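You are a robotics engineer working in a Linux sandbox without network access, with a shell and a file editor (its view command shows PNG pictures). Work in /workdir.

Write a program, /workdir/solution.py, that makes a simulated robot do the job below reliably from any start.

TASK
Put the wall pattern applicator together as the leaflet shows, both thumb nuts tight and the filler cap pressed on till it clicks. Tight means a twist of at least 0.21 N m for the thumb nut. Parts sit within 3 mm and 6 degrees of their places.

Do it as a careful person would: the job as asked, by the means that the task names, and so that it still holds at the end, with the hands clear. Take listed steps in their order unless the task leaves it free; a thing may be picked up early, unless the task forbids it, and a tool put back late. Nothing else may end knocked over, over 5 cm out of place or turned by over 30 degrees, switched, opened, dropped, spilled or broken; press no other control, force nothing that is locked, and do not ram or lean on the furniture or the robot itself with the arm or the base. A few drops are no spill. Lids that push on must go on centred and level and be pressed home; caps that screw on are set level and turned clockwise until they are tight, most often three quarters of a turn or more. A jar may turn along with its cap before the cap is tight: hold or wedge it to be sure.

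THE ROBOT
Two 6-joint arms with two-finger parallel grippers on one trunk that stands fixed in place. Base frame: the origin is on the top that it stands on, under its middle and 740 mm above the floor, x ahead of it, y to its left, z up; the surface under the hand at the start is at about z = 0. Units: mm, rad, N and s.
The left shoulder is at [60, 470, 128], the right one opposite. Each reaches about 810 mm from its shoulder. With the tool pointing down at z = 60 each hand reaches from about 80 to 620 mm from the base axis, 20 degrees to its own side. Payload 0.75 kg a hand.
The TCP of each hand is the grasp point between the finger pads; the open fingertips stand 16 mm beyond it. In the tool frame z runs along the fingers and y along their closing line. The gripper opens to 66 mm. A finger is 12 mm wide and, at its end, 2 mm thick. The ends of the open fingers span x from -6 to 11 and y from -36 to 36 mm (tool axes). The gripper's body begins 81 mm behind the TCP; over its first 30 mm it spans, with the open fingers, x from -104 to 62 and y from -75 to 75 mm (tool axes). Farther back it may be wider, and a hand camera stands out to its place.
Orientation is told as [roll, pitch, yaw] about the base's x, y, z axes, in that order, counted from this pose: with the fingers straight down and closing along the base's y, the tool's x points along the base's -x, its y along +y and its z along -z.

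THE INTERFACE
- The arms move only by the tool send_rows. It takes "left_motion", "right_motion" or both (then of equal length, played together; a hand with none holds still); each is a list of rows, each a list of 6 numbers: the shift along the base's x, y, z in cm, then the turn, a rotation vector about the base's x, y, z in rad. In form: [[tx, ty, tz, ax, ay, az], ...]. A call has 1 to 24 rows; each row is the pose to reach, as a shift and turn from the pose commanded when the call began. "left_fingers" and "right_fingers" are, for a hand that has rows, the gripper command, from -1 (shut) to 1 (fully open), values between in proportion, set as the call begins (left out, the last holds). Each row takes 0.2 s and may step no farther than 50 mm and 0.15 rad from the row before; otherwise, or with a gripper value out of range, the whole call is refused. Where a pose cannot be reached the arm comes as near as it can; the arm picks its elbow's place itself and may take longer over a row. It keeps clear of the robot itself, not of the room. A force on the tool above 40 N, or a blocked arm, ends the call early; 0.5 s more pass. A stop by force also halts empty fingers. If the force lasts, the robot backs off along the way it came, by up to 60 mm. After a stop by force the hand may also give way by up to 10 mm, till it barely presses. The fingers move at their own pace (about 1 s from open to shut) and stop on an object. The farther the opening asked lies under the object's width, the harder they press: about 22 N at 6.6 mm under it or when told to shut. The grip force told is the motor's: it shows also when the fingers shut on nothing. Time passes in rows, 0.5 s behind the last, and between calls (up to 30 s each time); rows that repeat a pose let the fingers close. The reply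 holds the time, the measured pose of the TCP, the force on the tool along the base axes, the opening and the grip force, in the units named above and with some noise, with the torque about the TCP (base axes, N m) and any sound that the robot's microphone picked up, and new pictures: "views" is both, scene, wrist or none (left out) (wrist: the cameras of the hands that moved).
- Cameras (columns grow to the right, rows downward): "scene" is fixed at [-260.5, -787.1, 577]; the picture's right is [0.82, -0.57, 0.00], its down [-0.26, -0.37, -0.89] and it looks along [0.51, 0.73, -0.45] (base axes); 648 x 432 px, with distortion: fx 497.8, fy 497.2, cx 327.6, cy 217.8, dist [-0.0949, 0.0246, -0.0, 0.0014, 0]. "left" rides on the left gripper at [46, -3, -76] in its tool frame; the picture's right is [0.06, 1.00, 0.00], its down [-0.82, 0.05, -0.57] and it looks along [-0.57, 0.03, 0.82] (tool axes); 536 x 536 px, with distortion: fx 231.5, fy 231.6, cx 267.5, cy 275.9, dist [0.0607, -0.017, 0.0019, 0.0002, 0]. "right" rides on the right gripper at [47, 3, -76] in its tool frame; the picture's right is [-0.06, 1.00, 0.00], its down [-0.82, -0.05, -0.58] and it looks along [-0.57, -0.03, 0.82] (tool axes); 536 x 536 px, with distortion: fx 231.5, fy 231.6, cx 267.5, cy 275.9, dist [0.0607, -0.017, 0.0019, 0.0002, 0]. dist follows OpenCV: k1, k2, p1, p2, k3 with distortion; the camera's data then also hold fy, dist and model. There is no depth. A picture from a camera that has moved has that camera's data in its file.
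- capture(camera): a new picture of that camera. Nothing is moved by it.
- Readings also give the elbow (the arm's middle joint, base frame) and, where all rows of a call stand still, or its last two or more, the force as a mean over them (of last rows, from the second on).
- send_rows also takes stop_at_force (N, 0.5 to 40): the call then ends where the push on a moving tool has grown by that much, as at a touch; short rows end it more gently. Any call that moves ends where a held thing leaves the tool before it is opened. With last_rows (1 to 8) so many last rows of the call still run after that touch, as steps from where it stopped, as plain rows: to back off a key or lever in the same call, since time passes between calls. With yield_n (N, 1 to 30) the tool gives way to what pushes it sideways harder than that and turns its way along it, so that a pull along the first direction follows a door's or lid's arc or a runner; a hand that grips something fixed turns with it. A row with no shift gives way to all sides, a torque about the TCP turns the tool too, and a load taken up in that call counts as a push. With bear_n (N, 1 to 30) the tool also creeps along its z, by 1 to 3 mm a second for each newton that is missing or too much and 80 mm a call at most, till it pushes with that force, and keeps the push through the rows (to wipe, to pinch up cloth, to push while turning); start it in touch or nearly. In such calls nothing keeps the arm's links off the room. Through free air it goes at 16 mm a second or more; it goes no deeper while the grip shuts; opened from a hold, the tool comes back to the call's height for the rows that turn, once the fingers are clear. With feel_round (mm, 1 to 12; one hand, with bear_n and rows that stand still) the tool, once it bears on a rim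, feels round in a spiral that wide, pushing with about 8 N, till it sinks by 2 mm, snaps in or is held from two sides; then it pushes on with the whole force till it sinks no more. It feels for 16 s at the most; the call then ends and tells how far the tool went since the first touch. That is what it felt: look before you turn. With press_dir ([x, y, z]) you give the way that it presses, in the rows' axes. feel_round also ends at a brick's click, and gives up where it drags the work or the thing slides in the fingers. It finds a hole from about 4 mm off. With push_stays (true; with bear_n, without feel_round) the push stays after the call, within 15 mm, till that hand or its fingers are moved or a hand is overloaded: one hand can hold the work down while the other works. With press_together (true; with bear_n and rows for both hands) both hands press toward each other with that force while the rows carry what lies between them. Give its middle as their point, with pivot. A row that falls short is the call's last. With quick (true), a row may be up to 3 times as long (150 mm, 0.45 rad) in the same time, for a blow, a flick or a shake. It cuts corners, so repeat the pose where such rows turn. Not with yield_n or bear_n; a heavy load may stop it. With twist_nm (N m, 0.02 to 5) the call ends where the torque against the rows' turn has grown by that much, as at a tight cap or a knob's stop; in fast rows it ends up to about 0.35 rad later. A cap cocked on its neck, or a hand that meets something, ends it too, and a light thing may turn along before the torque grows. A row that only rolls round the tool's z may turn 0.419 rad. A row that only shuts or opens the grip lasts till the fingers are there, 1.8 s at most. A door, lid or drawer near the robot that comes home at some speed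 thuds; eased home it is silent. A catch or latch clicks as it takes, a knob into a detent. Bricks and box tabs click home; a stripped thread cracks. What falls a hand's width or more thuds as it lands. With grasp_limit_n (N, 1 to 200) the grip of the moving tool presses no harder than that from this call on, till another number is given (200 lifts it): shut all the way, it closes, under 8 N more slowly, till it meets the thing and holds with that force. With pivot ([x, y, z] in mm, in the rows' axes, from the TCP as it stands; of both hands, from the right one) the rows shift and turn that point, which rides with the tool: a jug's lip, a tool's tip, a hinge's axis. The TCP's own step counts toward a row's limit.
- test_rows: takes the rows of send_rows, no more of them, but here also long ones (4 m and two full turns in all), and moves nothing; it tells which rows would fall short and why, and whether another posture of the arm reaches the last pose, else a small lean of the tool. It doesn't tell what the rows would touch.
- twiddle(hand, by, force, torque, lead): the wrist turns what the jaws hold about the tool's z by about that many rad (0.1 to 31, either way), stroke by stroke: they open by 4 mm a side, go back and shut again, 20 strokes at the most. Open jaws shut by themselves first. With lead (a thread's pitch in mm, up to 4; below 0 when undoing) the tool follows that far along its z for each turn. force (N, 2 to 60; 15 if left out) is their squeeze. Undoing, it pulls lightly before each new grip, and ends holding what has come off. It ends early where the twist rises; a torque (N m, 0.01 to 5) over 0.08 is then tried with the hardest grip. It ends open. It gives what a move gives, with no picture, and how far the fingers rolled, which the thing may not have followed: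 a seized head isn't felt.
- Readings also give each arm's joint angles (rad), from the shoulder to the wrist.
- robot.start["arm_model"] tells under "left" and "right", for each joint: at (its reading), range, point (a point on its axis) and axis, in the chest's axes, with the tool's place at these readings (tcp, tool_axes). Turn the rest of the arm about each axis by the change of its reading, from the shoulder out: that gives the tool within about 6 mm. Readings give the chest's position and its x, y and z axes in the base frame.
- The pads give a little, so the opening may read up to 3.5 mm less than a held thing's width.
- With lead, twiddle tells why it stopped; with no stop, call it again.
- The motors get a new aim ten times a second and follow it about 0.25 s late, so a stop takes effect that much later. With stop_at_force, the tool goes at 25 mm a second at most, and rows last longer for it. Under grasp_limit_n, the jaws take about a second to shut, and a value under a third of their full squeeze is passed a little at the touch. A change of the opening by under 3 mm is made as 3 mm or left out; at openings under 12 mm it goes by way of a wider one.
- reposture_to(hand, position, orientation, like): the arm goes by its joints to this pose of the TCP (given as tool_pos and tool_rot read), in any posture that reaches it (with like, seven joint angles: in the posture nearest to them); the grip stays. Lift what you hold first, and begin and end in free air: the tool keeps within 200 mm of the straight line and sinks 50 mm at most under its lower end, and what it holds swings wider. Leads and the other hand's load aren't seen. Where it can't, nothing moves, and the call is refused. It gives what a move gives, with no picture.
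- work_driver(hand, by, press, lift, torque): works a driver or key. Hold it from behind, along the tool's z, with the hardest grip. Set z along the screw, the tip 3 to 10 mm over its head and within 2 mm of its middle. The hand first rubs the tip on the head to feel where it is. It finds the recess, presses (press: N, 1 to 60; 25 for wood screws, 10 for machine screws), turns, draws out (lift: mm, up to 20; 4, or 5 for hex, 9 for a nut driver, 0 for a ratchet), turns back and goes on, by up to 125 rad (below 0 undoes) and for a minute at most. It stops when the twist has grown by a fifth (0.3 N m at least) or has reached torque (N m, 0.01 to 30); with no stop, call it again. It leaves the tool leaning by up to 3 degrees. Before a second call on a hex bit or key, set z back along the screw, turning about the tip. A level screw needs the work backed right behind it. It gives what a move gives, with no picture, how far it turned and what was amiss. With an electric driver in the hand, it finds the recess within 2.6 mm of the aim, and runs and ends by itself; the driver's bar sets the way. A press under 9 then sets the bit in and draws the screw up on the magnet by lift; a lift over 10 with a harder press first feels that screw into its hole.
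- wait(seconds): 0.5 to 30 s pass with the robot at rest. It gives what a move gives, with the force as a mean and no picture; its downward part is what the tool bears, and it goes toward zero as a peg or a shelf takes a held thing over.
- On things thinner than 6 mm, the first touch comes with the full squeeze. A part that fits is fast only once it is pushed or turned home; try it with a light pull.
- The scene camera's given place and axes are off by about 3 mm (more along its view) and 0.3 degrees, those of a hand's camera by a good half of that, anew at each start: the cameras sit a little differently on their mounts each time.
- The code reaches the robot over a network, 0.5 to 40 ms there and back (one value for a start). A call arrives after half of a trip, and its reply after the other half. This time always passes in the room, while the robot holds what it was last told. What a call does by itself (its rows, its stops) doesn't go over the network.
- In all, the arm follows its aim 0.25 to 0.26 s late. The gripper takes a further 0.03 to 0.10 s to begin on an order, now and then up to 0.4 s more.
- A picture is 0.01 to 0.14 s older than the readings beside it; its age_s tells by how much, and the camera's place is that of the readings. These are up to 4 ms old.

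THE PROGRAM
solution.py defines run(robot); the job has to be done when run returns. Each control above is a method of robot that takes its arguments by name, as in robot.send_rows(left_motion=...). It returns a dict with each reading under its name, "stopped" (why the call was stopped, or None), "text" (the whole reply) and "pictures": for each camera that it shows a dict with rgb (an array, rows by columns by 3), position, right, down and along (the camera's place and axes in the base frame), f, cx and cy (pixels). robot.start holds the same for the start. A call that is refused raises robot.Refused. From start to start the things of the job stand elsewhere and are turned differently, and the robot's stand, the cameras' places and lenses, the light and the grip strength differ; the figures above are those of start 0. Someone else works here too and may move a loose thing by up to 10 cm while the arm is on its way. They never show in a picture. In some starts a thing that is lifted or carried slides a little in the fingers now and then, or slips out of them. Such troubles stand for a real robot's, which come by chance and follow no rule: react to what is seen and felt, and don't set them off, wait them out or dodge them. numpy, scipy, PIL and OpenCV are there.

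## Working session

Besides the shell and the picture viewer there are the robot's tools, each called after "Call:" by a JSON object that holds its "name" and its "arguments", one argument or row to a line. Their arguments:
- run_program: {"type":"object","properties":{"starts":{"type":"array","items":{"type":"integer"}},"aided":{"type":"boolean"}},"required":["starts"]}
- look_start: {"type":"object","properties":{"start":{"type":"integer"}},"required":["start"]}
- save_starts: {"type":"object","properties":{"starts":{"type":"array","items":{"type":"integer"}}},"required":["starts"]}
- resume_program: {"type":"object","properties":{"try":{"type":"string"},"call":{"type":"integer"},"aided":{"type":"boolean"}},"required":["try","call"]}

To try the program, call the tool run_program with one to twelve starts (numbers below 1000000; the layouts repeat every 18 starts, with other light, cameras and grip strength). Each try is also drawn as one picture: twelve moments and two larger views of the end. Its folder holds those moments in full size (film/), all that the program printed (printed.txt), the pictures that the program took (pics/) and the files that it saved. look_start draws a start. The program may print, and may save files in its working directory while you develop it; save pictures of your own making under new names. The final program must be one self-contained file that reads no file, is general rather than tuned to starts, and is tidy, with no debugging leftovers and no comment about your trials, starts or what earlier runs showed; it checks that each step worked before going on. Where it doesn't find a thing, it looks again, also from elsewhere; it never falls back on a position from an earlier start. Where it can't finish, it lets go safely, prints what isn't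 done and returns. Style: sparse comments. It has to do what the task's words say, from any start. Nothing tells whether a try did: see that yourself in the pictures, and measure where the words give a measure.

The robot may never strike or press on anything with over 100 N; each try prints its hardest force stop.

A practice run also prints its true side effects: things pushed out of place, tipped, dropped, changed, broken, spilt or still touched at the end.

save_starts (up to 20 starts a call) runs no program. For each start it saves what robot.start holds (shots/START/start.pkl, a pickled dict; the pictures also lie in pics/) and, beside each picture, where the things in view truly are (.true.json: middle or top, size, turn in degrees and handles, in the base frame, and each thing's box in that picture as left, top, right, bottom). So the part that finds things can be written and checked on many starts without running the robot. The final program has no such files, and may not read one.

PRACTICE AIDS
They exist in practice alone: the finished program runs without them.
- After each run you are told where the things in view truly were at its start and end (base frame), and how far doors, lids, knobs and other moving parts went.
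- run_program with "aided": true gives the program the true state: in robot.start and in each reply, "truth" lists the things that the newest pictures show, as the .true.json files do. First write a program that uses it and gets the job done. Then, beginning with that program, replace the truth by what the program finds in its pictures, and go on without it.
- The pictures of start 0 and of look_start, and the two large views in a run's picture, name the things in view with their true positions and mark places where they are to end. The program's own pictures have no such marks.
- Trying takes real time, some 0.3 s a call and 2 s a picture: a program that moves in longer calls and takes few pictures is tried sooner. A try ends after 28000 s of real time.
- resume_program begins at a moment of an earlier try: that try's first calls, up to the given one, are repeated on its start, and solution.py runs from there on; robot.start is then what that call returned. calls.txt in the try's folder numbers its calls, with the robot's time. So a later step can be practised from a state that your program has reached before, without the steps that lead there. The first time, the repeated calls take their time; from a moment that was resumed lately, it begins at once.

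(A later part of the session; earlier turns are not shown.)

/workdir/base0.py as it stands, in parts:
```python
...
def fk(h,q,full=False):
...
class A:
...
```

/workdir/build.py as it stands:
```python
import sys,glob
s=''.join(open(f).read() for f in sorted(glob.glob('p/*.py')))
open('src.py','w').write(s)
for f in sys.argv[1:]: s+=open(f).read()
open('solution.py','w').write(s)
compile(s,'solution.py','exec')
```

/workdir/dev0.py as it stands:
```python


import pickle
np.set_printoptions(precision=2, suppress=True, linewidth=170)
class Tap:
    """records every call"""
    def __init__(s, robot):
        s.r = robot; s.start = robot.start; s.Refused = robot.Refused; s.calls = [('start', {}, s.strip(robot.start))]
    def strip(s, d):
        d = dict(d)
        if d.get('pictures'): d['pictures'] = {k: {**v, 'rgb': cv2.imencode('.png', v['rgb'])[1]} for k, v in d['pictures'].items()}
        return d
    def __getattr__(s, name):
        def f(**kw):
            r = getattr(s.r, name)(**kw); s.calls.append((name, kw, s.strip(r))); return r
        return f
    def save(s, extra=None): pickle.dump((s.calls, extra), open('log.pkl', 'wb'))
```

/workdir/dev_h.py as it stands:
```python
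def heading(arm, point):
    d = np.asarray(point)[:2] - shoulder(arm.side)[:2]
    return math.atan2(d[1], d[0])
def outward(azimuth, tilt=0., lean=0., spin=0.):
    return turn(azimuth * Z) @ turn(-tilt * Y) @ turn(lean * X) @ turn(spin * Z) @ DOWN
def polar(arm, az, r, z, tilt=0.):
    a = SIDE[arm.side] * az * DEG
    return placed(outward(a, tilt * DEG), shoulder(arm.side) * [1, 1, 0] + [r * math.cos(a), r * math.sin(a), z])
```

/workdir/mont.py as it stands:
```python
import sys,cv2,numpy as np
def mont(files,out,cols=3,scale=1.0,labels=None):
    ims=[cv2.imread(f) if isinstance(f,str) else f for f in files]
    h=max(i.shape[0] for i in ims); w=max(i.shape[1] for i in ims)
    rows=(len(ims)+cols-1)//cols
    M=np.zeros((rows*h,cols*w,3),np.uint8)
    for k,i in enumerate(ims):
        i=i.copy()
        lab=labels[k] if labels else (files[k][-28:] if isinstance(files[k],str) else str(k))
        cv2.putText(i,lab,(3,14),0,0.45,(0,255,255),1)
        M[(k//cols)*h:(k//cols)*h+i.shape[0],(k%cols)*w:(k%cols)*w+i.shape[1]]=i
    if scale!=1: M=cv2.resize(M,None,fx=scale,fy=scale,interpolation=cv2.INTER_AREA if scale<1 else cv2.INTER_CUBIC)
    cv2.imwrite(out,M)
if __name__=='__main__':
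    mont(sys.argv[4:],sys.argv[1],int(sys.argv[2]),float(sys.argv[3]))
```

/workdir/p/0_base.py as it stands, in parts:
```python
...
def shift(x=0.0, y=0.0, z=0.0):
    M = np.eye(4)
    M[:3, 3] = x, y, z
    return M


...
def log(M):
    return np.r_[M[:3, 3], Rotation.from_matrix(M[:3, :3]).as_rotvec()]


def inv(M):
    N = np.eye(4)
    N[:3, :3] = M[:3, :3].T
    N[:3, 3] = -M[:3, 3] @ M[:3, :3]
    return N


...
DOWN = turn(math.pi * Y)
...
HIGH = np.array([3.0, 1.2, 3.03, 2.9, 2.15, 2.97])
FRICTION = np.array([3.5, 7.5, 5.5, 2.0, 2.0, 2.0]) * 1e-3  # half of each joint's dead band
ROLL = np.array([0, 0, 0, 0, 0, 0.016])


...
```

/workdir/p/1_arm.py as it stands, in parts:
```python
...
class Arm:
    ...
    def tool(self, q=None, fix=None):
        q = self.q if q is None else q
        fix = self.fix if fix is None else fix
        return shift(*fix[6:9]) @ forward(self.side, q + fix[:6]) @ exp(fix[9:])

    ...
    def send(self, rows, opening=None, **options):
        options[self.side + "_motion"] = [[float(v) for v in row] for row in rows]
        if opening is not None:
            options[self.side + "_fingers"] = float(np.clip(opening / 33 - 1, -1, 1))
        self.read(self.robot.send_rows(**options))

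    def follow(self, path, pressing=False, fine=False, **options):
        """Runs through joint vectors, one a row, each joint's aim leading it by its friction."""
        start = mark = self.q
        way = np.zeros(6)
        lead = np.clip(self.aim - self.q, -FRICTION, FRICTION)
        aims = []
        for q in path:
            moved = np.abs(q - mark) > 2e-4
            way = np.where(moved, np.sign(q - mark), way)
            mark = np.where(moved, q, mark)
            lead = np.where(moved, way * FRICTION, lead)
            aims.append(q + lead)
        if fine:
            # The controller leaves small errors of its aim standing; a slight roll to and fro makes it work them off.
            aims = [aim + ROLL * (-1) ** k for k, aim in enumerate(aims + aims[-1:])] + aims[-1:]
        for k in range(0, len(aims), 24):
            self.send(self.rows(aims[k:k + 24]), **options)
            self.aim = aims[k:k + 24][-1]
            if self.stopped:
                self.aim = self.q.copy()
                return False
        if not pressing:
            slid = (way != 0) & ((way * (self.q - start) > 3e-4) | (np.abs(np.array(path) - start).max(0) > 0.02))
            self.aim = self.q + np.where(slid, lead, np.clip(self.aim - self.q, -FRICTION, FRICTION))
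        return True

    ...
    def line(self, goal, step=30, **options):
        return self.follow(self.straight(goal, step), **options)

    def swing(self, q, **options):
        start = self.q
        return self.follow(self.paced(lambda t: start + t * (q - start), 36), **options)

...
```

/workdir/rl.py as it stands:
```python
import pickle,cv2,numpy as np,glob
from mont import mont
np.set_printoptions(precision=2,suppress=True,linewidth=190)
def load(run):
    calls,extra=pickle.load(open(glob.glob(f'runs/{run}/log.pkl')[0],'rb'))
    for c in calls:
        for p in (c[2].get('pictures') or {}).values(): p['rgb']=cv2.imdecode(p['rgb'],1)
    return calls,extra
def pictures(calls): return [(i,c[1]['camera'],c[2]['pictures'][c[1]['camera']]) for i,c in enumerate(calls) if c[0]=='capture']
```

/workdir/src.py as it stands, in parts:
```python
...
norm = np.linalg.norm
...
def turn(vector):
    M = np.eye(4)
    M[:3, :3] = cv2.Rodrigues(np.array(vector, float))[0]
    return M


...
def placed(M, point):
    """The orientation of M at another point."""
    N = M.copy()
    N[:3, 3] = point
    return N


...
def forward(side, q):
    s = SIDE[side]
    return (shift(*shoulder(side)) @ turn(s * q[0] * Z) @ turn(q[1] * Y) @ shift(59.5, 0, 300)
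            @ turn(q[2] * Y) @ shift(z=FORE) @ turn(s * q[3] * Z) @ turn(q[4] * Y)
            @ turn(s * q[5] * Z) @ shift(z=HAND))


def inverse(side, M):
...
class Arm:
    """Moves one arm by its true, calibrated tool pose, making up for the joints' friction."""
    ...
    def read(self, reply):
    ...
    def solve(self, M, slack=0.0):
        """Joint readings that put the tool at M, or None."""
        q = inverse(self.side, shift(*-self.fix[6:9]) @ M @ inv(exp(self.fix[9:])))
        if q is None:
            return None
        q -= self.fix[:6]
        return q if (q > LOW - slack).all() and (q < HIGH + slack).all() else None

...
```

```bash
cd /workdir && cat > a2.py <<'E'
from rl import *
from src import *
import re
class R: pass
c,e=load('009_start0');print(c[31][2]['stopped'],'|',[l for l in c[31][2]['text'].split('\n') if ':' not in l[:22] or 'short' in l])
c,e=load('008_start0');r=R();r.start=c[0][2];a=Arm(r,'right')
C=forward('right',a.q)
for i,(n,kw,rep) in enumerate(c):
    if n!='send_rows': continue
    row=np.array(kw['right_motion'][-1]);C=placed(turn(row[3:])@C,C[:3,3]+row[:3]*10);a.read(rep);aim=inverse('right',C)
    m=re.search(r'z of: \[(.*)\]',rep['text'])
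    if 30<i<64: print(i,round(aim[5],4),rep['right_joint angles'],m and m.group(1))
print(r.start['arm_model']['right'])
E
python3 a2.py
```

```text
None | ['right hand out of reach, approached as far as the arm can: row 1 (row 1: the arm would meet the other arm; short by 13.0 mm and 0.017 rad)', "right joints allow a turn about the tool's z of: [2.967, -2.967]"]
31 -0.0226 [0.681, 0.248, 0.0, 1.564, 0.014, 1.161, -0.037] 2.967, -2.967
32 -0.0538 [0.668, 0.248, 0.0, 1.593, 0.054, 1.119, -0.059] 3.142, -2.967
33 -0.0551 [0.665, 0.248, 0.0, 1.595, 0.058, 1.117, -0.063] 3.142, -2.967
34 -0.0564 [0.665, 0.248, 0.0, 1.595, 0.058, 1.117, -0.063] 3.142, -2.967
35 -0.0577 [0.665, 0.248, 0.0, 1.597, 0.058, 1.117, -0.063] 3.142, -2.967
36 -0.0591 [0.665, 0.248, 0.0, 1.597, 0.058, 1.117, -0.063] 3.142, -2.967
37 -0.0604 [0.66, 0.248, 0.0, 1.599, 0.07, 1.112, -0.075] 3.142, -2.967
38 -0.0618 [0.66, 0.248, 0.0, 1.599, 0.07, 1.112, -0.075] 3.142, -2.967
39 -0.0632 [0.66, 0.248, 0.0, 1.6, 0.07, 1.112, -0.075] 3.142, -2.967
40 -0.0645 [0.66, 0.246, 0.0, 1.6, 0.07, 1.112, -0.075] 3.142, -2.967
41 -0.0659 [0.66, 0.246, 0.0, 1.606, 0.07, 1.107, -0.075] 3.142, -2.967
42 -0.0673 [0.66, 0.246, 0.0, 1.606, 0.07, 1.107, -0.075] 3.142, -2.967
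43 -0.0687 [0.66, 0.246, 0.0, 1.606, 0.07, 1.107, -0.075] 3.142, -2.967
44 -0.0701 [0.66, 0.246, 0.0, 1.606, 0.079, 1.105, -0.077] 3.142, -2.967
45 -0.0715 [0.66, 0.246, 0.0, 1.609, 0.079, 1.101, -0.08] 3.142, -2.967
46 -0.0729 [0.66, 0.244, 0.0, 1.609, 0.079, 1.101, -0.08] 3.142, -2.967
47 -0.1322 [0.654, 0.244, 0.0, 1.611, 0.091, 1.1, -0.136] 3.142, -2.793
48 -0.1346 [0.654, 0.244, 0.0, 1.611, 0.091, 1.1, -0.136] 3.142, -2.793
49 -0.1369 [0.654, 0.244, 0.0, 1.611, 0.091, 1.1, -0.136] 3.142, -2.793
50 -0.1393 [0.649, 0.244, 0.0, 1.611, 0.103, 1.1, -0.148] 3.142, -2.793
51 -0.1417 [0.649, 0.244, 0.0, 1.611, 0.103, 1.1, -0.148] 3.142, -2.793
52 -0.144 [0.649, 0.244, 0.0, 1.613, 0.103, 1.1, -0.148] 3.142, -2.793
53 -0.1464 [0.649, 0.243, 0.0, 1.613, 0.103, 1.107, -0.159] 3.142, -2.793
54 -0.1487 [0.649, 0.243, 0.0, 1.613, 0.105, 1.108, -0.161] 3.142, -2.793
55 -0.1511 [0.649, 0.243, 0.0, 1.611, 0.105, 1.108, -0.161] 3.142, -2.793
56 -0.1535 [0.649, 0.243, 0.0, 1.611, 0.105, 1.108, -0.161] 3.142, -2.793
57 -0.1558 [0.648, 0.243, 0.0, 1.611, 0.105, 1.108, -0.161] 3.142, -2.793
58 -0.1582 [0.648, 0.243, 0.0, 1.611, 0.106, 1.108, -0.166] 3.142, -2.793
59 -0.1605 [0.648, 0.243, 0.0, 1.611, 0.106, 1.108, -0.166] 3.142, -2.793
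60 -0.1629 [0.648, 0.243, 0.0, 1.611, 0.103, 1.103, -0.166] 3.142, -2.793
61 -0.1652 [0.648, 0.243, 0.0, 1.611, 0.101, 1.101, -0.166] 3.142, -2.793
62 -0.1819 [0.634, 0.25, 0.0, 1.585, 0.138, 1.155, -0.187] 3.142, -2.793
63 -0.1824 [0.634, 0.25, 0.0, 1.583, 0.138, 1.155, -0.188] 3.142, -2.793
{'at': [0.53582, -0.03368, 0.0, 1.50796, 0.00209, 1.68651, 0.53442], 'range': [[-3.05433, 3.05433], [-1.81514, 1.22173], [0.0, 0.0], [0.03491, 3.10669], [-3.05433, 3.05433], [-1.8326, 2.19911], [-3.05433, 3.05433]], 'point': [[60.0, -470.0, -48.0], [60.0, -470.0, 0.0], [60.0, -470.0, 0.0], [102.5, -444.8, 301.9], [273.6, -343.1, 321.2], [359.2, -292.3, 330.8], [357.4, -293.1, 226.1]], 'axis': [[0.0, 0.0, 1.0], [-0.5106, 0.8598, 0.0], [0.0, 0.0, 0.0], [-0.5106, 0.8598, 0.0], [0.8558, 0.5082, 0.0964], [-0.5108, 0.8597, 0.0021], [-0.0175, -0.008, -0.9998]], 'slides': [False, False, False, False, False, False, False], 'tcp': [355.8, -293.9, 131.1], 'tool_axes': [[-0.9999, -0.0009, 0.0167], [-0.001, 1.0, -0.0079], [-0.0167, -0.008, -0.9998]]}
```

```bash
cd /workdir && cat > a3.py <<'E'
from rl import *
from src import *
import base0,sys,time
class R: pass
def data(run,n):
    c,e=load(run);r=R();r.start=c[0][2];a=Arm(r,'right');C=forward('right',a.q);rows=[];Q=[]
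    for i,(nm,kw,rep) in enumerate(c[:n]):
        if nm!='send_rows': continue
        Ts=[placed(turn(np.array(w[3:]))@C,C[:3,3]+np.array(w[:3])*10) for w in kw['right_motion']];C=Ts[-1];a.read(rep);rows.append(Ts);Q.append(a.q)
    return rows,np.array(Q)
def sim(rows,tp,tr,w,lam,g,mi):
    a=inverse('right',rows[0][-1]);A=[[a]]
    for Ts in rows[1:]:
        l=[]
        for M in Ts:
            for it in range(40):
                p,Rm,P,Ax=base0.fk('right',a,True);E=M[:3,:3]@Rm.T;e=np.r_[(M[:3,3]-p)/1e3,(E[2,1]-E[1,2])/2,(E[0,2]-E[2,0])/2,(E[1,0]-E[0,1])/2]
                if it>=mi and norm(e[:3])<tp and norm(e[3:])<tr: break
                J=np.r_[np.cross(Ax,(p-P)/1e3).T,w*Ax.T];e[3:]*=w
                a=a+g*J.T@np.linalg.solve(J@J.T+lam*lam*np.eye(6),e)
            l.append(a)
        A.append(l)
    return A
def fit(A,Q):
    out=[];B=[]
    for j in range(6):
        best=(9,)
        for b in np.arange(0,.013,.001):
            q=A[0][0][j];p=[]
            for l in A:
                for a in l: q=min(max(q,a[j]-b),a[j]+b)
                p.append(q)
            r=np.diff(np.array(p)-Q[:,j])[2:];best=min(best,(np.abs(r).mean(),b))
        out.append(best[0]);B.append(best[1])
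    return np.array(out)*1e3,np.array(B)*1e3
if __name__=='__main__':
    rows,Q=data('008_start0',140);print(fit([[inverse('right',M) for M in T] for T in rows],Q));rng=np.random.default_rng();res=[];t=time.time()
    while time.time()-t<100:
        p=(rng.choice([2e-4,5e-4,1e-3,1.5e-3,2e-3]),rng.choice([.005,.00873,.01,.015,.0175,.02]),rng.choice([.1,.2,.3,.5,1]),rng.choice([.005,.01,.02,.03,.05,.1]),rng.choice([.5,1,1]),rng.choice([0,0,1]))
        o,b=fit(sim(rows,*p),Q);res.append((o.mean(),p,o,b))
    res.sort(key=lambda r:r[0]);print(len(res))
    for r in res[:10]: print(round(r[0],2),np.array(r[1])*[1e3,1e3,1,100,1,1],r[2],r[3])
E
python3 a3.py
```

```text
(array([0.79, 1.09, 1.51, 1.39, 2.33, 1.97]), array([ 7., 10.,  8.,  4.,  2.,  3.]))
3817
1.46 [ 0.5  5.   0.5 10.   0.5  0. ] [0.78 1.06 1.5  1.32 2.24 1.87] [6. 8. 5. 8. 0. 2.]
1.47 [ 0.2 17.5  0.2 10.   0.5  1. ] [0.77 1.1  1.49 1.3  2.28 1.86] [7. 9. 6. 8. 0. 2.]
1.47 [ 0.2 17.5  0.2 10.   0.5  1. ] [0.77 1.1  1.49 1.3  2.28 1.86] [7. 9. 6. 8. 0. 2.]
1.47 [ 0.2 10.   0.2 10.   0.5  1. ] [0.77 1.1  1.49 1.3  2.28 1.86] [7. 9. 6. 8. 0. 2.]
1.47 [ 0.2  5.   0.3 10.   0.5  0. ] [0.8  1.1  1.5  1.35 2.23 1.84] [7. 9. 6. 8. 1. 2.]
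1.47 [ 0.2  5.   0.3 10.   0.5  0. ] [0.8  1.1  1.5  1.35 2.23 1.84] [7. 9. 6. 8. 1. 2.]
1.47 [ 0.2  5.   0.3 10.   0.5  0. ] [0.8  1.1  1.5  1.35 2.23 1.84] [7. 9. 6. 8. 1. 2.]
1.48 [1.5 5.  0.2 5.  0.5 1. ] [0.84 1.   1.49 1.4  2.26 1.87] [6. 9. 6. 7. 0. 1.]
1.48 [1.5 5.  1.  1.  0.5 1. ] [0.83 1.   1.48 1.41 2.25 1.89] [ 6. 10.  7.  7.  1.  2.]
1.48 [1.5 5.  1.  1.  0.5 1. ] [0.83 1.   1.48 1.41 2.25 1.89] [ 6. 10.  7.  7.  1.  2.]
```

```bash
cd /workdir && cat > a4.py <<'E'
from a3 import *
rows,Q=data('008_start0',140);A=np.array([inverse('right',T[-1]) for T in rows]);L=(A-Q)*1e3
im=np.full((6*200,1500,3),255,'u1')
for j in range(6):
    l=L[:,j]-np.median(L[:,j]);dq=np.r_[0,np.diff(Q[:,j])]*1e3;da=np.r_[0,np.diff(A[:,j])]*1e3;y0=j*200+100
    for g in(-10,-5,0,5,10): cv2.line(im,(0,y0-g*6),(1500,y0-g*6),(220,220,220))
    for i in range(len(l)):
        x=10+i*11;cv2.line(im,(x,y0),(x,y0-int(np.clip(dq[i],-15,15)*6)),(0,0,255),2);cv2.line(im,(x+3,y0),(x+3,y0-int(np.clip(da[i],-15,15)*6)),(0,170,0),2)
    cv2.polylines(im,[np.c_[10+np.arange(len(l))*11,y0-np.clip(l,-16,16)*6].astype('i4')],False,(255,0,0),1,cv2.LINE_AA)
cv2.imwrite('v/a.png',im)
E
python3 a4.py
```

```text
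(no output)
```

View /workdir/v/a.png

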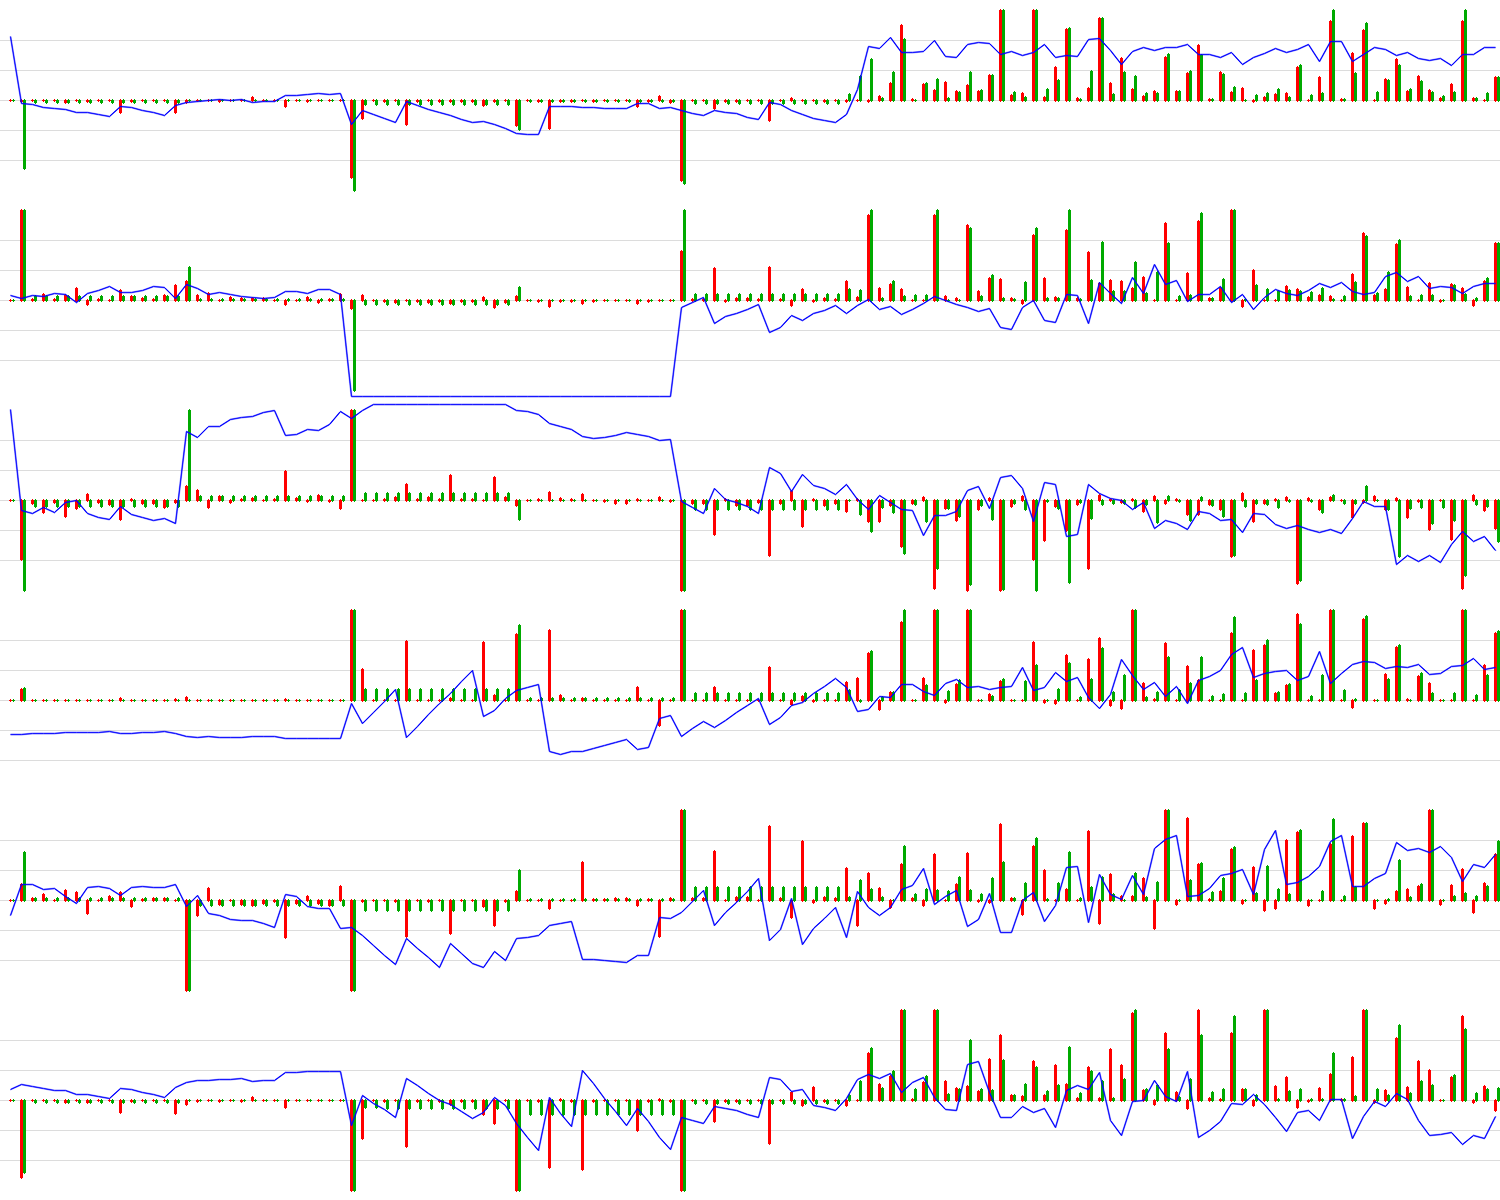

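```bash
cd /workdir && cat > a5.py <<'E'
from a3 import *
Rt=Rotation
def data(run,n):
    c,e=load(run);r=R();r.start=c[0][2];a=Arm(r,'right');C=placed(DOWN,forward('right',a.q)[:3,3]);rows=[];Q=[]
    for i,(nm,kw,rep) in enumerate(c[:n]):
        if nm!='send_rows': continue
        Ts=[placed(turn(np.array(w[3:]))@C,C[:3,3]+np.array(w[:3])*10) for w in kw['right_motion']];C=Ts[-1];a.read(rep);rows.append(Ts);Q.append(a.q)
    return rows,np.array(Q)
def rnd(M,kind,s):
    N=M.copy();f=lambda v:np.round(np.array(v)/s)*s
    if kind=='rpy': N[:3,:3]=Rt.from_euler('xyz',f(Rt.from_matrix((M@DOWN)[:3,:3]).as_euler('xyz'))).as_matrix()@DOWN[:3,:3]
    if kind=='RPY': N[:3,:3]=Rt.from_euler('XYZ',f(Rt.from_matrix((M@DOWN)[:3,:3]).as_euler('XYZ'))).as_matrix()@DOWN[:3,:3]
    if kind=='rv': N[:3,:3]=Rt.from_rotvec(f(Rt.from_matrix((M@DOWN)[:3,:3]).as_rotvec())).as_matrix()@DOWN[:3,:3]
    if kind=='quat': N[:3,:3]=Rt.from_quat(f(Rt.from_matrix(M[:3,:3]).as_quat())).as_matrix()
    if kind=='mat': u,_,v=np.linalg.svd(f(M[:3,:3]));N[:3,:3]=u@v
    return N
if __name__=='__main__':
  rows,Q=data('008_start0',140)
  for kind in('rpy','RPY','rv','quat','mat'):
    for s in(.005,.00873,.01,.01745): print(kind,s,*fit([[inverse('right',rnd(M,kind,s)) for M in T] for T in rows],Q))
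  for i in range(30,76): print(i+1,(Rt.from_matrix((rows[i][-1]@DOWN)[:3,:3]).as_euler('xyz')*1e3).round(),(Rt.from_matrix((forward('right',Q[i])@DOWN)[:3,:3]).as_euler('xyz')*1e3).round())
E
python3 a5.py | tr -d '[' | tr -s ' '
```

```text
rpy 0.005 0.99 1.23 1.78 1.78 2.45 2.46] 8. 10. 8. 12. 2. 4.]
rpy 0.00873 1.02 1.44 1.94 2.02 2.72 2.49] 7. 11. 8. 12. 4. 5.]
rpy 0.01 1.12 1.42 1.94 2.21 2.68 2.72] 7. 12. 11. 10. 9. 10.]
rpy 0.01745 1.12 1.51 1.78 2.25 2.7 2.31] 7. 11. 8. 3. 6. 8.]
RPY 0.005 0.93 1.2 1.78 1.72 2.6 2.59] 7. 11. 8. 12. 2. 2.]
RPY 0.00873 0.95 1.41 1.79 1.99 2.52 2.48] 7. 9. 7. 12. 4. 6.]
RPY 0.01 1.05 1.43 2.18 1.76 2.79 2.36] 8. 9. 6. 12. 4. 4.]
RPY 0.01745 1.2 1.62 2.3 2.62 3.17 2.48] 8. 10. 8. 6. 10. 12.]
rv 0.005 0.89 1.11 1.71 1.65 2.46 2.45] 7. 11. 8. 12. 2. 4.]
rv 0.00873 1.09 1.34 1.87 2.22 2.7 2.53] 7. 10. 8. 10. 4. 11.]
rv 0.01 1. 1.63 1.83 2. 2.78 2.61] 7. 9. 7. 12. 4. 4.]
rv 0.01745 1.15 1.83 2.28 2.48 3.16 2.85] 4. 10. 8. 5. 10. 6.]
quat 0.005 0.99 1.48 2.28 2.15 3.14 2.53] 9. 10. 7. 12. 4. 12.]
quat 0.00873 1.16 1.78 2.33 2.91 3.36 2.49] 9. 11. 10. 4. 7. 7.]
quat 0.01 1.16 1.76 2.49 2.23 3.54 3.36] 10. 12. 12. 5. 12. 12.]
quat 0.01745 1.33 2.59 3.28 3.26 4.77 3.71] 11. 12. 12. 4. 12. 12.]
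mat 0.005 0.89 1.14 1.73 1.68 2.5 2.21] 7. 11. 8. 12. 2. 3.]
mat 0.00873 1. 1.38 1.89 1.94 2.79 2.32] 9. 10. 7. 12. 2. 5.]
mat 0.01 1.04 1.32 1.88 2.06 2.67 2.23] 7. 11. 8. 12. 2. 6.]
mat 0.01745 1.16 1.34 1.89 2.35 2.79 2.77] 8. 11. 8. 7. 3. 7.]
31 4. -180. 707.] 7. -169. 712.]
32 43. -212. 700.] 42. -183. 703.]
33 45. -213. 699.] 46. -183. 704.]
34 46. -214. 699.] 46. -183. 704.]
35 48. -216. 699.] 46. -183. 704.]
36 50. -217. 698.] 46. -183. 704.]
37 51. -218. 698.] 54. -187. 703.]
38 53. -220. 698.] 54. -187. 703.]
39 54. -221. 697.] 54. -187. 703.]
40 56. -222. 697.] 54. -187. 703.]
41 57. -223. 697.] 54. -189. 703.]
42 59. -225. 696.] 54. -189. 703.]
43 61. -226. 696.] 54. -189. 703.]
44 62. -227. 695.] 63. -190. 700.]
45 64. -229. 695.] 63. -192. 703.]
46 65. -230. 695.] 63. -192. 703.]
47 65. -230. 745.] 63. -195. 751.]
48 65. -230. 747.] 63. -195. 751.]
49 65. -230. 749.] 63. -195. 751.]
50 65. -230. 751.] 72. -198. 752.]
51 65. -230. 753.] 73. -198. 751.]
52 65. -230. 755.] 73. -198. 751.]
53 65. -230. 757.] 72. -192. 763.]
54 65. -230. 759.] 72. -192. 763.]
55 65. -230. 761.] 72. -192. 763.]
56 65. -230. 763.] 72. -192. 763.]
57 65. -230. 765.] 72. -192. 763.]
58 65. -230. 767.] 73. -194. 766.]
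59 65. -230. 769.] 73. -194. 766.]
60 65. -230. 771.] 68. -199. 768.]
61 65. -230. 773.] 68. -199. 768.]
62 101. -194. 765.] 105. -171. 766.]
63 102. -192. 765.] 105. -171. 766.]
64 104. -191. 765.] 105. -171. 766.]
65 105. -190. 764.] 108. -164. 768.]
66 106. -188. 764.] 108. -164. 768.]
67 108. -187. 764.] 108. -164. 768.]
68 109. -185. 764.] 108. -164. 768.]
69 111. -184. 763.] 108. -164. 768.]
70 112. -182. 763.] 114. -157. 771.]
71 114. -181. 763.] 114. -157. 771.]
72 115. -179. 763.] 113. -159. 770.]
73 116. -178. 762.] 115. -152. 772.]
74 118. -177. 762.] 115. -152. 770.]
75 119. -175. 762.] 115. -152. 770.]
76 121. -174. 762.] 115. -152. 770.]
```

```bash
cd /workdir && python3 - <<'E'
import re
s=open('p/1_arm.py').read()
a=s.index("        if fine:");b=s.index("        for k in range(0, len(aims), 24)")
s=s[:a]+s[b:]
s=s.replace("fine=False, ","")
open('p/1_arm.py','w').write(s)
s=open('p/0_base.py').read()
s=s.replace("ROLL = np.array([0, 0, 0, 0, 0, 0.016])\n","").replace("[3.5, 7.5, 5.5, 2.0, 2.0, 2.0]","[4.0, 8.5, 6.0, 2.5, 2.0, 2.0]")
open('p/0_base.py','w').write(s)
E
cat > dev_b.py <<'E'
def nudge(a,goal,model):
    C=forward(a.side,a.aim);t=goal-a.tool()[:3,3]
    def pred(t):
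        aim=inverse(a.side,shift(*t)@C);return aim,np.clip(a.q,aim-FRICTION,aim+FRICTION)
    if model:
        for i in range(30): t=t+.6*(goal-a.tool(pred(t)[1])[:3,3])
    aim,q=pred(t)
    a.send([[*t/10*.8,0,0,0],[*t/10,0,0,0]])
    a.aim=a.q+np.clip(aim-a.q,-FRICTION,FRICTION)
def run(robot):
    robot = Tap(robot); a = Arm(robot, 'right'); l=Arm(robot,'left'); rng = np.random.default_rng(1); out=[]
    try:
      l.swing(l.solve(polar(l, -25, 210, 300)))
      for M0 in (polar(a, 40, 450, 150, 10),polar(a, 60, 600, 150, 25),polar(a, 20, 250, 150, 0)):
        for k in range(8):
            if k%2==0: a.swing(a.solve(shift(z=30)@M0))
            M = shift(*rng.normal(size=3) * 2) @ M0; e = []
            if k%2==0: a.line(M, 15)
            e.append(log(M@inv(a.tool())));e[-1][:3]=a.tool()[:3,3]-M[:3,3]
            for i in range(6):
                nudge(a,M[:3,3],k>=4); e.append(log(M@inv(a.tool())));e[-1][:3]=a.tool()[:3,3]-M[:3,3]
            out.append(e)
    finally: robot.save(out)
E
python3 build.py dev0.py dev_h.py dev_b.py
```

```text
(no output)
```

Call:
{"name": "run_program", "arguments": {
  "starts": [0],
  "aided": true
}}

```text
start 0: the program ran to its end; ended at 175 s after 169 calls; force stops 0; side effects: none; picture: runs/010_start0/film.png
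truly, at the start (base frame, mm): bearing block middle [219.0, -264.0, 13.0], turned 48.0 degrees; bearing block middle [549.0, -219.0, 13.0], turned -92.0 degrees; bearing block middle [115.0, -191.0, 13.0], turned -117.0 degrees; bearing block middle [62.0, -175.0, 13.0], turned -22.0 degrees; bearing block middle [322.0, -322.0, 13.0], turned -143.0 degrees; bearing block middle [384.0, -97.0, 13.0], turned -116.0 degrees; pattern roller middle [351.0, 375.0, 40.0], turned -90.0 degrees; sponge roller middle [441.0, 375.0, 40.0], turned -90.0 degrees; scoop roller middle [261.0, 375.0, 40.0], turned -90.0 degrees; keeper bar middle [436.0, -403.0, 5.0], turned 70.0 degrees; keeper bar middle [299.0, -157.0, 5.0], turned -165.0 degrees; paint wiper middle [461.0, -210.0, 28.0], turned -90.0 degrees; thumb nut middle [610.0, -180.0, 8.0], turned 58.0 degrees; thumb nut middle [135.0, 62.0, 8.0], turned 88.0 degrees; filler cap middle [584.0, -39.0, 8.0], turned -50.0 degrees; applicator frame middle [387.0, 80.0, 48.0], turned -90.0 degrees
truly, at the end (base frame, mm): bearing block middle [219.0, -264.0, 13.0], turned 48.0 degrees; bearing block middle [549.0, -219.0, 13.0], turned -92.0 degrees; bearing block middle [115.0, -191.0, 13.0], turned -117.0 degrees; bearing block middle [62.0, -175.0, 13.0], turned -22.0 degrees; bearing block middle [322.0, -322.0, 13.0], turned -143.0 degrees; bearing block middle [384.0, -97.0, 13.0], turned -116.0 degrees; pattern roller middle [351.0, 375.0, 40.0], turned -90.0 degrees; sponge roller middle [441.0, 375.0, 40.0], turned -90.0 degrees; scoop roller middle [261.0, 375.0, 40.0], turned -90.0 degrees; keeper bar middle [436.0, -403.0, 5.0], turned 70.0 degrees; keeper bar middle [299.0, -157.0, 5.0], turned -165.0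 degrees; paint wiper middle [461.0, -210.0, 28.0], turned -90.0 degrees; thumb nut middle [610.0, -180.0, 8.0], turned 58.0 degrees; thumb nut middle [135.0, 62.0, 8.0], turned 88.0 degrees; filler cap middle [584.0, -39.0, 8.0], turned -50.0 degrees; concealed hinge middle [282.0, -493.0, 26.0], turned -90.0 degrees
```

```bash
cd /workdir && python3 -c "
from rl import *
c,e=load('010_start0')
for k in e: print(' | '.join(str(x[:3].round(1)) for x in k),(k[0][3:]*1e3).round(0),(k[-1][3:]*1e3).round(0))
" | tr -d '[]' | tr -s ' '
```

```text
-0.5 -0.5 0.4 | 0.5 0.1 -1.7 | -0.3 0.3 -2. | -1.4 -0.6 -2.4 | -2.4 -1.1 -1.9 | -0. 0.7 2.7 | 1.3 1.8 3. -1. -7. -3. -1. -5. -6.
4.6 1.6 2.8 | 2.2 -0.3 -3.9 | -0. -0.5 -4.4 | -1.6 -1.6 -3.9 | -0.9 -0.3 1.6 | -0.7 -0.1 2. | 0.1 0.5 2.3 -1. -5. -6. 13. -18. -7.
-0.8 0.1 2.3 | -0.3 0.3 1.1 | -0.6 -0.1 -0.1 | -0. -1.1 -0.5 | 0.2 -0.9 -1.7 | -0.3 -1.6 -2.1 | 0.1 -1.1 -0.5 -4. 4. 3. 1. -4. 8.
-1.6 -0. -0.9 | -0.9 0.5 0.5 | -0.4 0.9 -0.8 | -0.3 0.8 -0.6 | 0.1 0.6 -0.5 | -0. -0.1 -0.4 | 0.2 -0. -0.3 1. -4. 8. 3. -6. 10.
-0.5 -0.9 -2. | -0.3 -0.5 2.4 | 0.6 0.5 1. | 0.2 0.1 -0.7 | -0.4 -0.2 0.5 | -0.3 -0.3 -0.4 | -0. -0. -0.1 -4. 1. -0. -4. 1. 2.
-2.7 -0.4 -0.5 | -1. 1.1 0.9 | 0.1 0.9 1.2 | 0.7 0.1 0.1 | -0.3 -0.8 -0.1 | 0.6 -0.3 0.2 | 0.4 -0.3 -0.1 -4. 1. 2. -8. 0. -1.
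-0.4 0.3 2.1 | -0.6 0.6 1.4 | -0.7 0.4 -0.1 | -0.6 -0.3 -0.8 | -0.5 -0.3 -0.7 | -0.1 -0.3 -0.4 | 0.3 -0.1 -0.1 3. 1. 6. 9. -9. -5.
-0.7 -3.2 -2.1 | 1.4 -1.4 -0.2 | 0.5 -0.2 0.3 | -0.1 0.2 0.4 | -0.1 0.2 0.4 | 0.1 0.3 0.1 | -0.1 0.1 0.1 9. -9. -5. 8. -7. -2.
 1. -1. -5.3 | -1. -2.4 -5.5 | -0.8 0.2 6.5 | 0.5 2.5 7.4 | -0.7 0.5 -4.7 | -1.5 -0.8 -4.8 | -1.2 -0.2 0.9 10. -2. 1. 10. -4. 3.
-5.8 -4.4 0.2 | -3.1 1. 11.7 | 0.8 1.9 5.5 | -0.2 0.2 -6. | -1.1 -2.2 -6.3 | 0.6 0.4 6.7 | 1.3 1.5 3.2 10. -4. 3. -13. 9. -4.
 0.5 -1.2 -6. | 0.1 -2.7 -4. | 1.5 -0.9 5.4 | 2.8 1.2 5.2 | 2.1 -0.6 -5.9 | -1.2 -1.2 -6.9 | -1.2 -0.7 2.8 13. -2. 0. 21. -2. 4.
-1.1 -4.2 0.7 | 1.2 -0.3 5.9 | 0.8 1.4 1.3 | 0.2 0.7 -2.5 | -0.1 0.4 -2.8 | -0.6 -0.9 -3.4 | -0.6 -0.9 1.5 21. -2. 4. 22. -1. 5.
-2. -0.1 2. | -1.7 0.8 -0.3 | -0.3 0.1 -0.1 | 0.1 -0.1 0.1 | 0.3 0.2 0.6 | 0.4 0.2 0.7 | 0. -0.9 -1. -5. -2. 1. -6. 3. -2.
-1.2 -1.8 0.7 | -0.9 -1.2 1.3 | 1. 0.3 4. | 1.6 1.2 3. | 0.4 -0.6 -2.1 | 0.4 -0.8 -2.1 | 0.5 -1.2 -0.8 -6. 3. -2. -10. 6. 3.
-1.2 1.6 -4.5 | -1.5 -0.3 -2.1 | -0.4 -0. -0.2 | 0.4 1.1 3. | 0.9 0.8 3.2 | 0.8 0.5 0.7 | 0.2 -0.5 -0.4 4. -8. -4. 4. -10. -5.
-0.1 -2.5 0.4 | 0.5 -1.8 1.1 | 1.1 -0.7 3.5 | 0.2 0.5 -0.5 | -0.1 0.1 -0.6 | 0.1 0.4 1.4 | 0.2 0.7 1.5 4. -10. -5. -10. 0. -2.
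-0.3 0.1 -1.3 | -0.4 0. -1.4 | -1.6 -0.5 -1.2 | -1.5 -0.5 -1.6 | -0.2 0.1 -0.2 | 0.1 0.1 0.3 | 0.2 0.1 0.1 -2. -10. -2. 2. -21. 0.
3. 0.4 1.7 | 3.1 0.5 1. | 0.7 -0.4 -0.6 | 0.6 -0.5 -0.5 | 0. -0.8 0.8 | -0.2 -0.6 0.7 | -0.2 -0.3 0.5 2. -21. 0. 1. -18. 9.
 0.8 0.9 -0.1 | -0.1 0.6 -1.2 | -0.6 -0.6 -1.4 | -1.2 -1. -1.2 | -1.1 -0.9 -0.6 | 0. -0.3 -0. | 0.1 -0.2 0.1 -3. 2. -2. 1. -9. -4.
1.9 0.2 2.5 | 2.8 0.5 2.6 | 0.8 -0.2 -1.3 | 0.6 -0.3 -0.9 | -0.6 -0.5 0.2 | -0.9 0.1 0.5 | -0.7 0.2 0.5 1. -9. -4. 2. -9. 3.
0.6 0.4 0.6 | -0.6 -0.1 -0.5 | -1.4 -0.4 -1.1 | 0.5 0. -0. | 0.2 -0.1 0.2 | 0.1 -0.1 0.2 | 0.1 -0.1 0.3 -4. 10. 0. 1. -4. -2.
 2.4 0.1 -0.8 | 0.9 -0.1 1.3 | 0.3 0.9 0.2 | -0.5 0.6 0.2 | -0.1 0.8 -0.2 | -0.3 0.6 -0.2 | 0.1 -0.3 -0.1 1. -4. -2. -1. 2. -5.
 0.7 -1. 0.2 | -0.3 -0.1 -0.3 | -0.8 -0.1 -0.9 | 0. -0. -0.5 | -0.1 -0.1 -0.3 | 0.1 -0.2 0.5 | 0.5 -0. 0.6 -2. 2. 4. 2. -10. 4.
 0.5 -1. -2.1 | -0.1 -0.3 -0.3 | -0.2 0.5 0.5 | -0.1 0.5 0.6 | 0.3 0.6 0.3 | 0.2 0.5 0.7 | 0.5 -0.3 0.4 2. -10. 4. 3. -8. -2.
```

```bash
cd /workdir && cat > a6.py <<'E'
from a5 import *
rows,Q=data('010_start0',400) if 0 else (None,None)
c,e=load('010_start0');r=R();r.start=c[0][2];a=Arm(r,'right');C=placed(DOWN,forward('right',a.q)[:3,3]);A=[];Q=[];big=[]
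for i,(nm,kw,rep) in enumerate(c):
    if nm!='send_rows' or 'right_motion' not in kw: continue
    w=kw['right_motion'][-1];C=placed(turn(np.array(w[3:]))@C,C[:3,3]+np.array(w[:3])*10);a.read(rep);A.append(inverse('right',C));Q.append(a.q);big.append(len(kw['right_motion'])>2)
A=np.array(A)*1e3;Q=np.array(Q)*1e3;L=A-Q
im=np.full((5*220,1700,3),255,'u1')
for j in range(5):
    l=L[:,j].copy()
    for s in(slice(0,56),slice(56,112),slice(112,None)): l[s]-=(np.percentile(l[s],95)+np.percentile(l[s],5))/2
    dq=np.r_[0,np.diff(Q[:,j])];da=np.r_[0,np.diff(A[:,j])];y0=j*220+110
    for g in(-15,-10,-5,0,5,10,15): cv2.line(im,(0,y0-g*6),(1700,y0-g*6),(220,220,220))
    for i in range(len(l)):
        x=10+i*10;cv2.line(im,(x,y0),(x,y0-int(np.clip(dq[i],-17,17)*6)),(0,0,0) if big[i] else (0,0,255),2);cv2.line(im,(x+3,y0),(x+3,y0-int(np.clip(da[i],-17,17)*6)),(0,170,0),2)
    cv2.polylines(im,[np.c_[10+np.arange(len(l))*10,y0-np.clip(l,-18,18)*6].astype('i4')],False,(255,0,0),1,cv2.LINE_AA)
cv2.imwrite('v/a.png',im)
E
python3 a6.py
```

```text
(no output)
```

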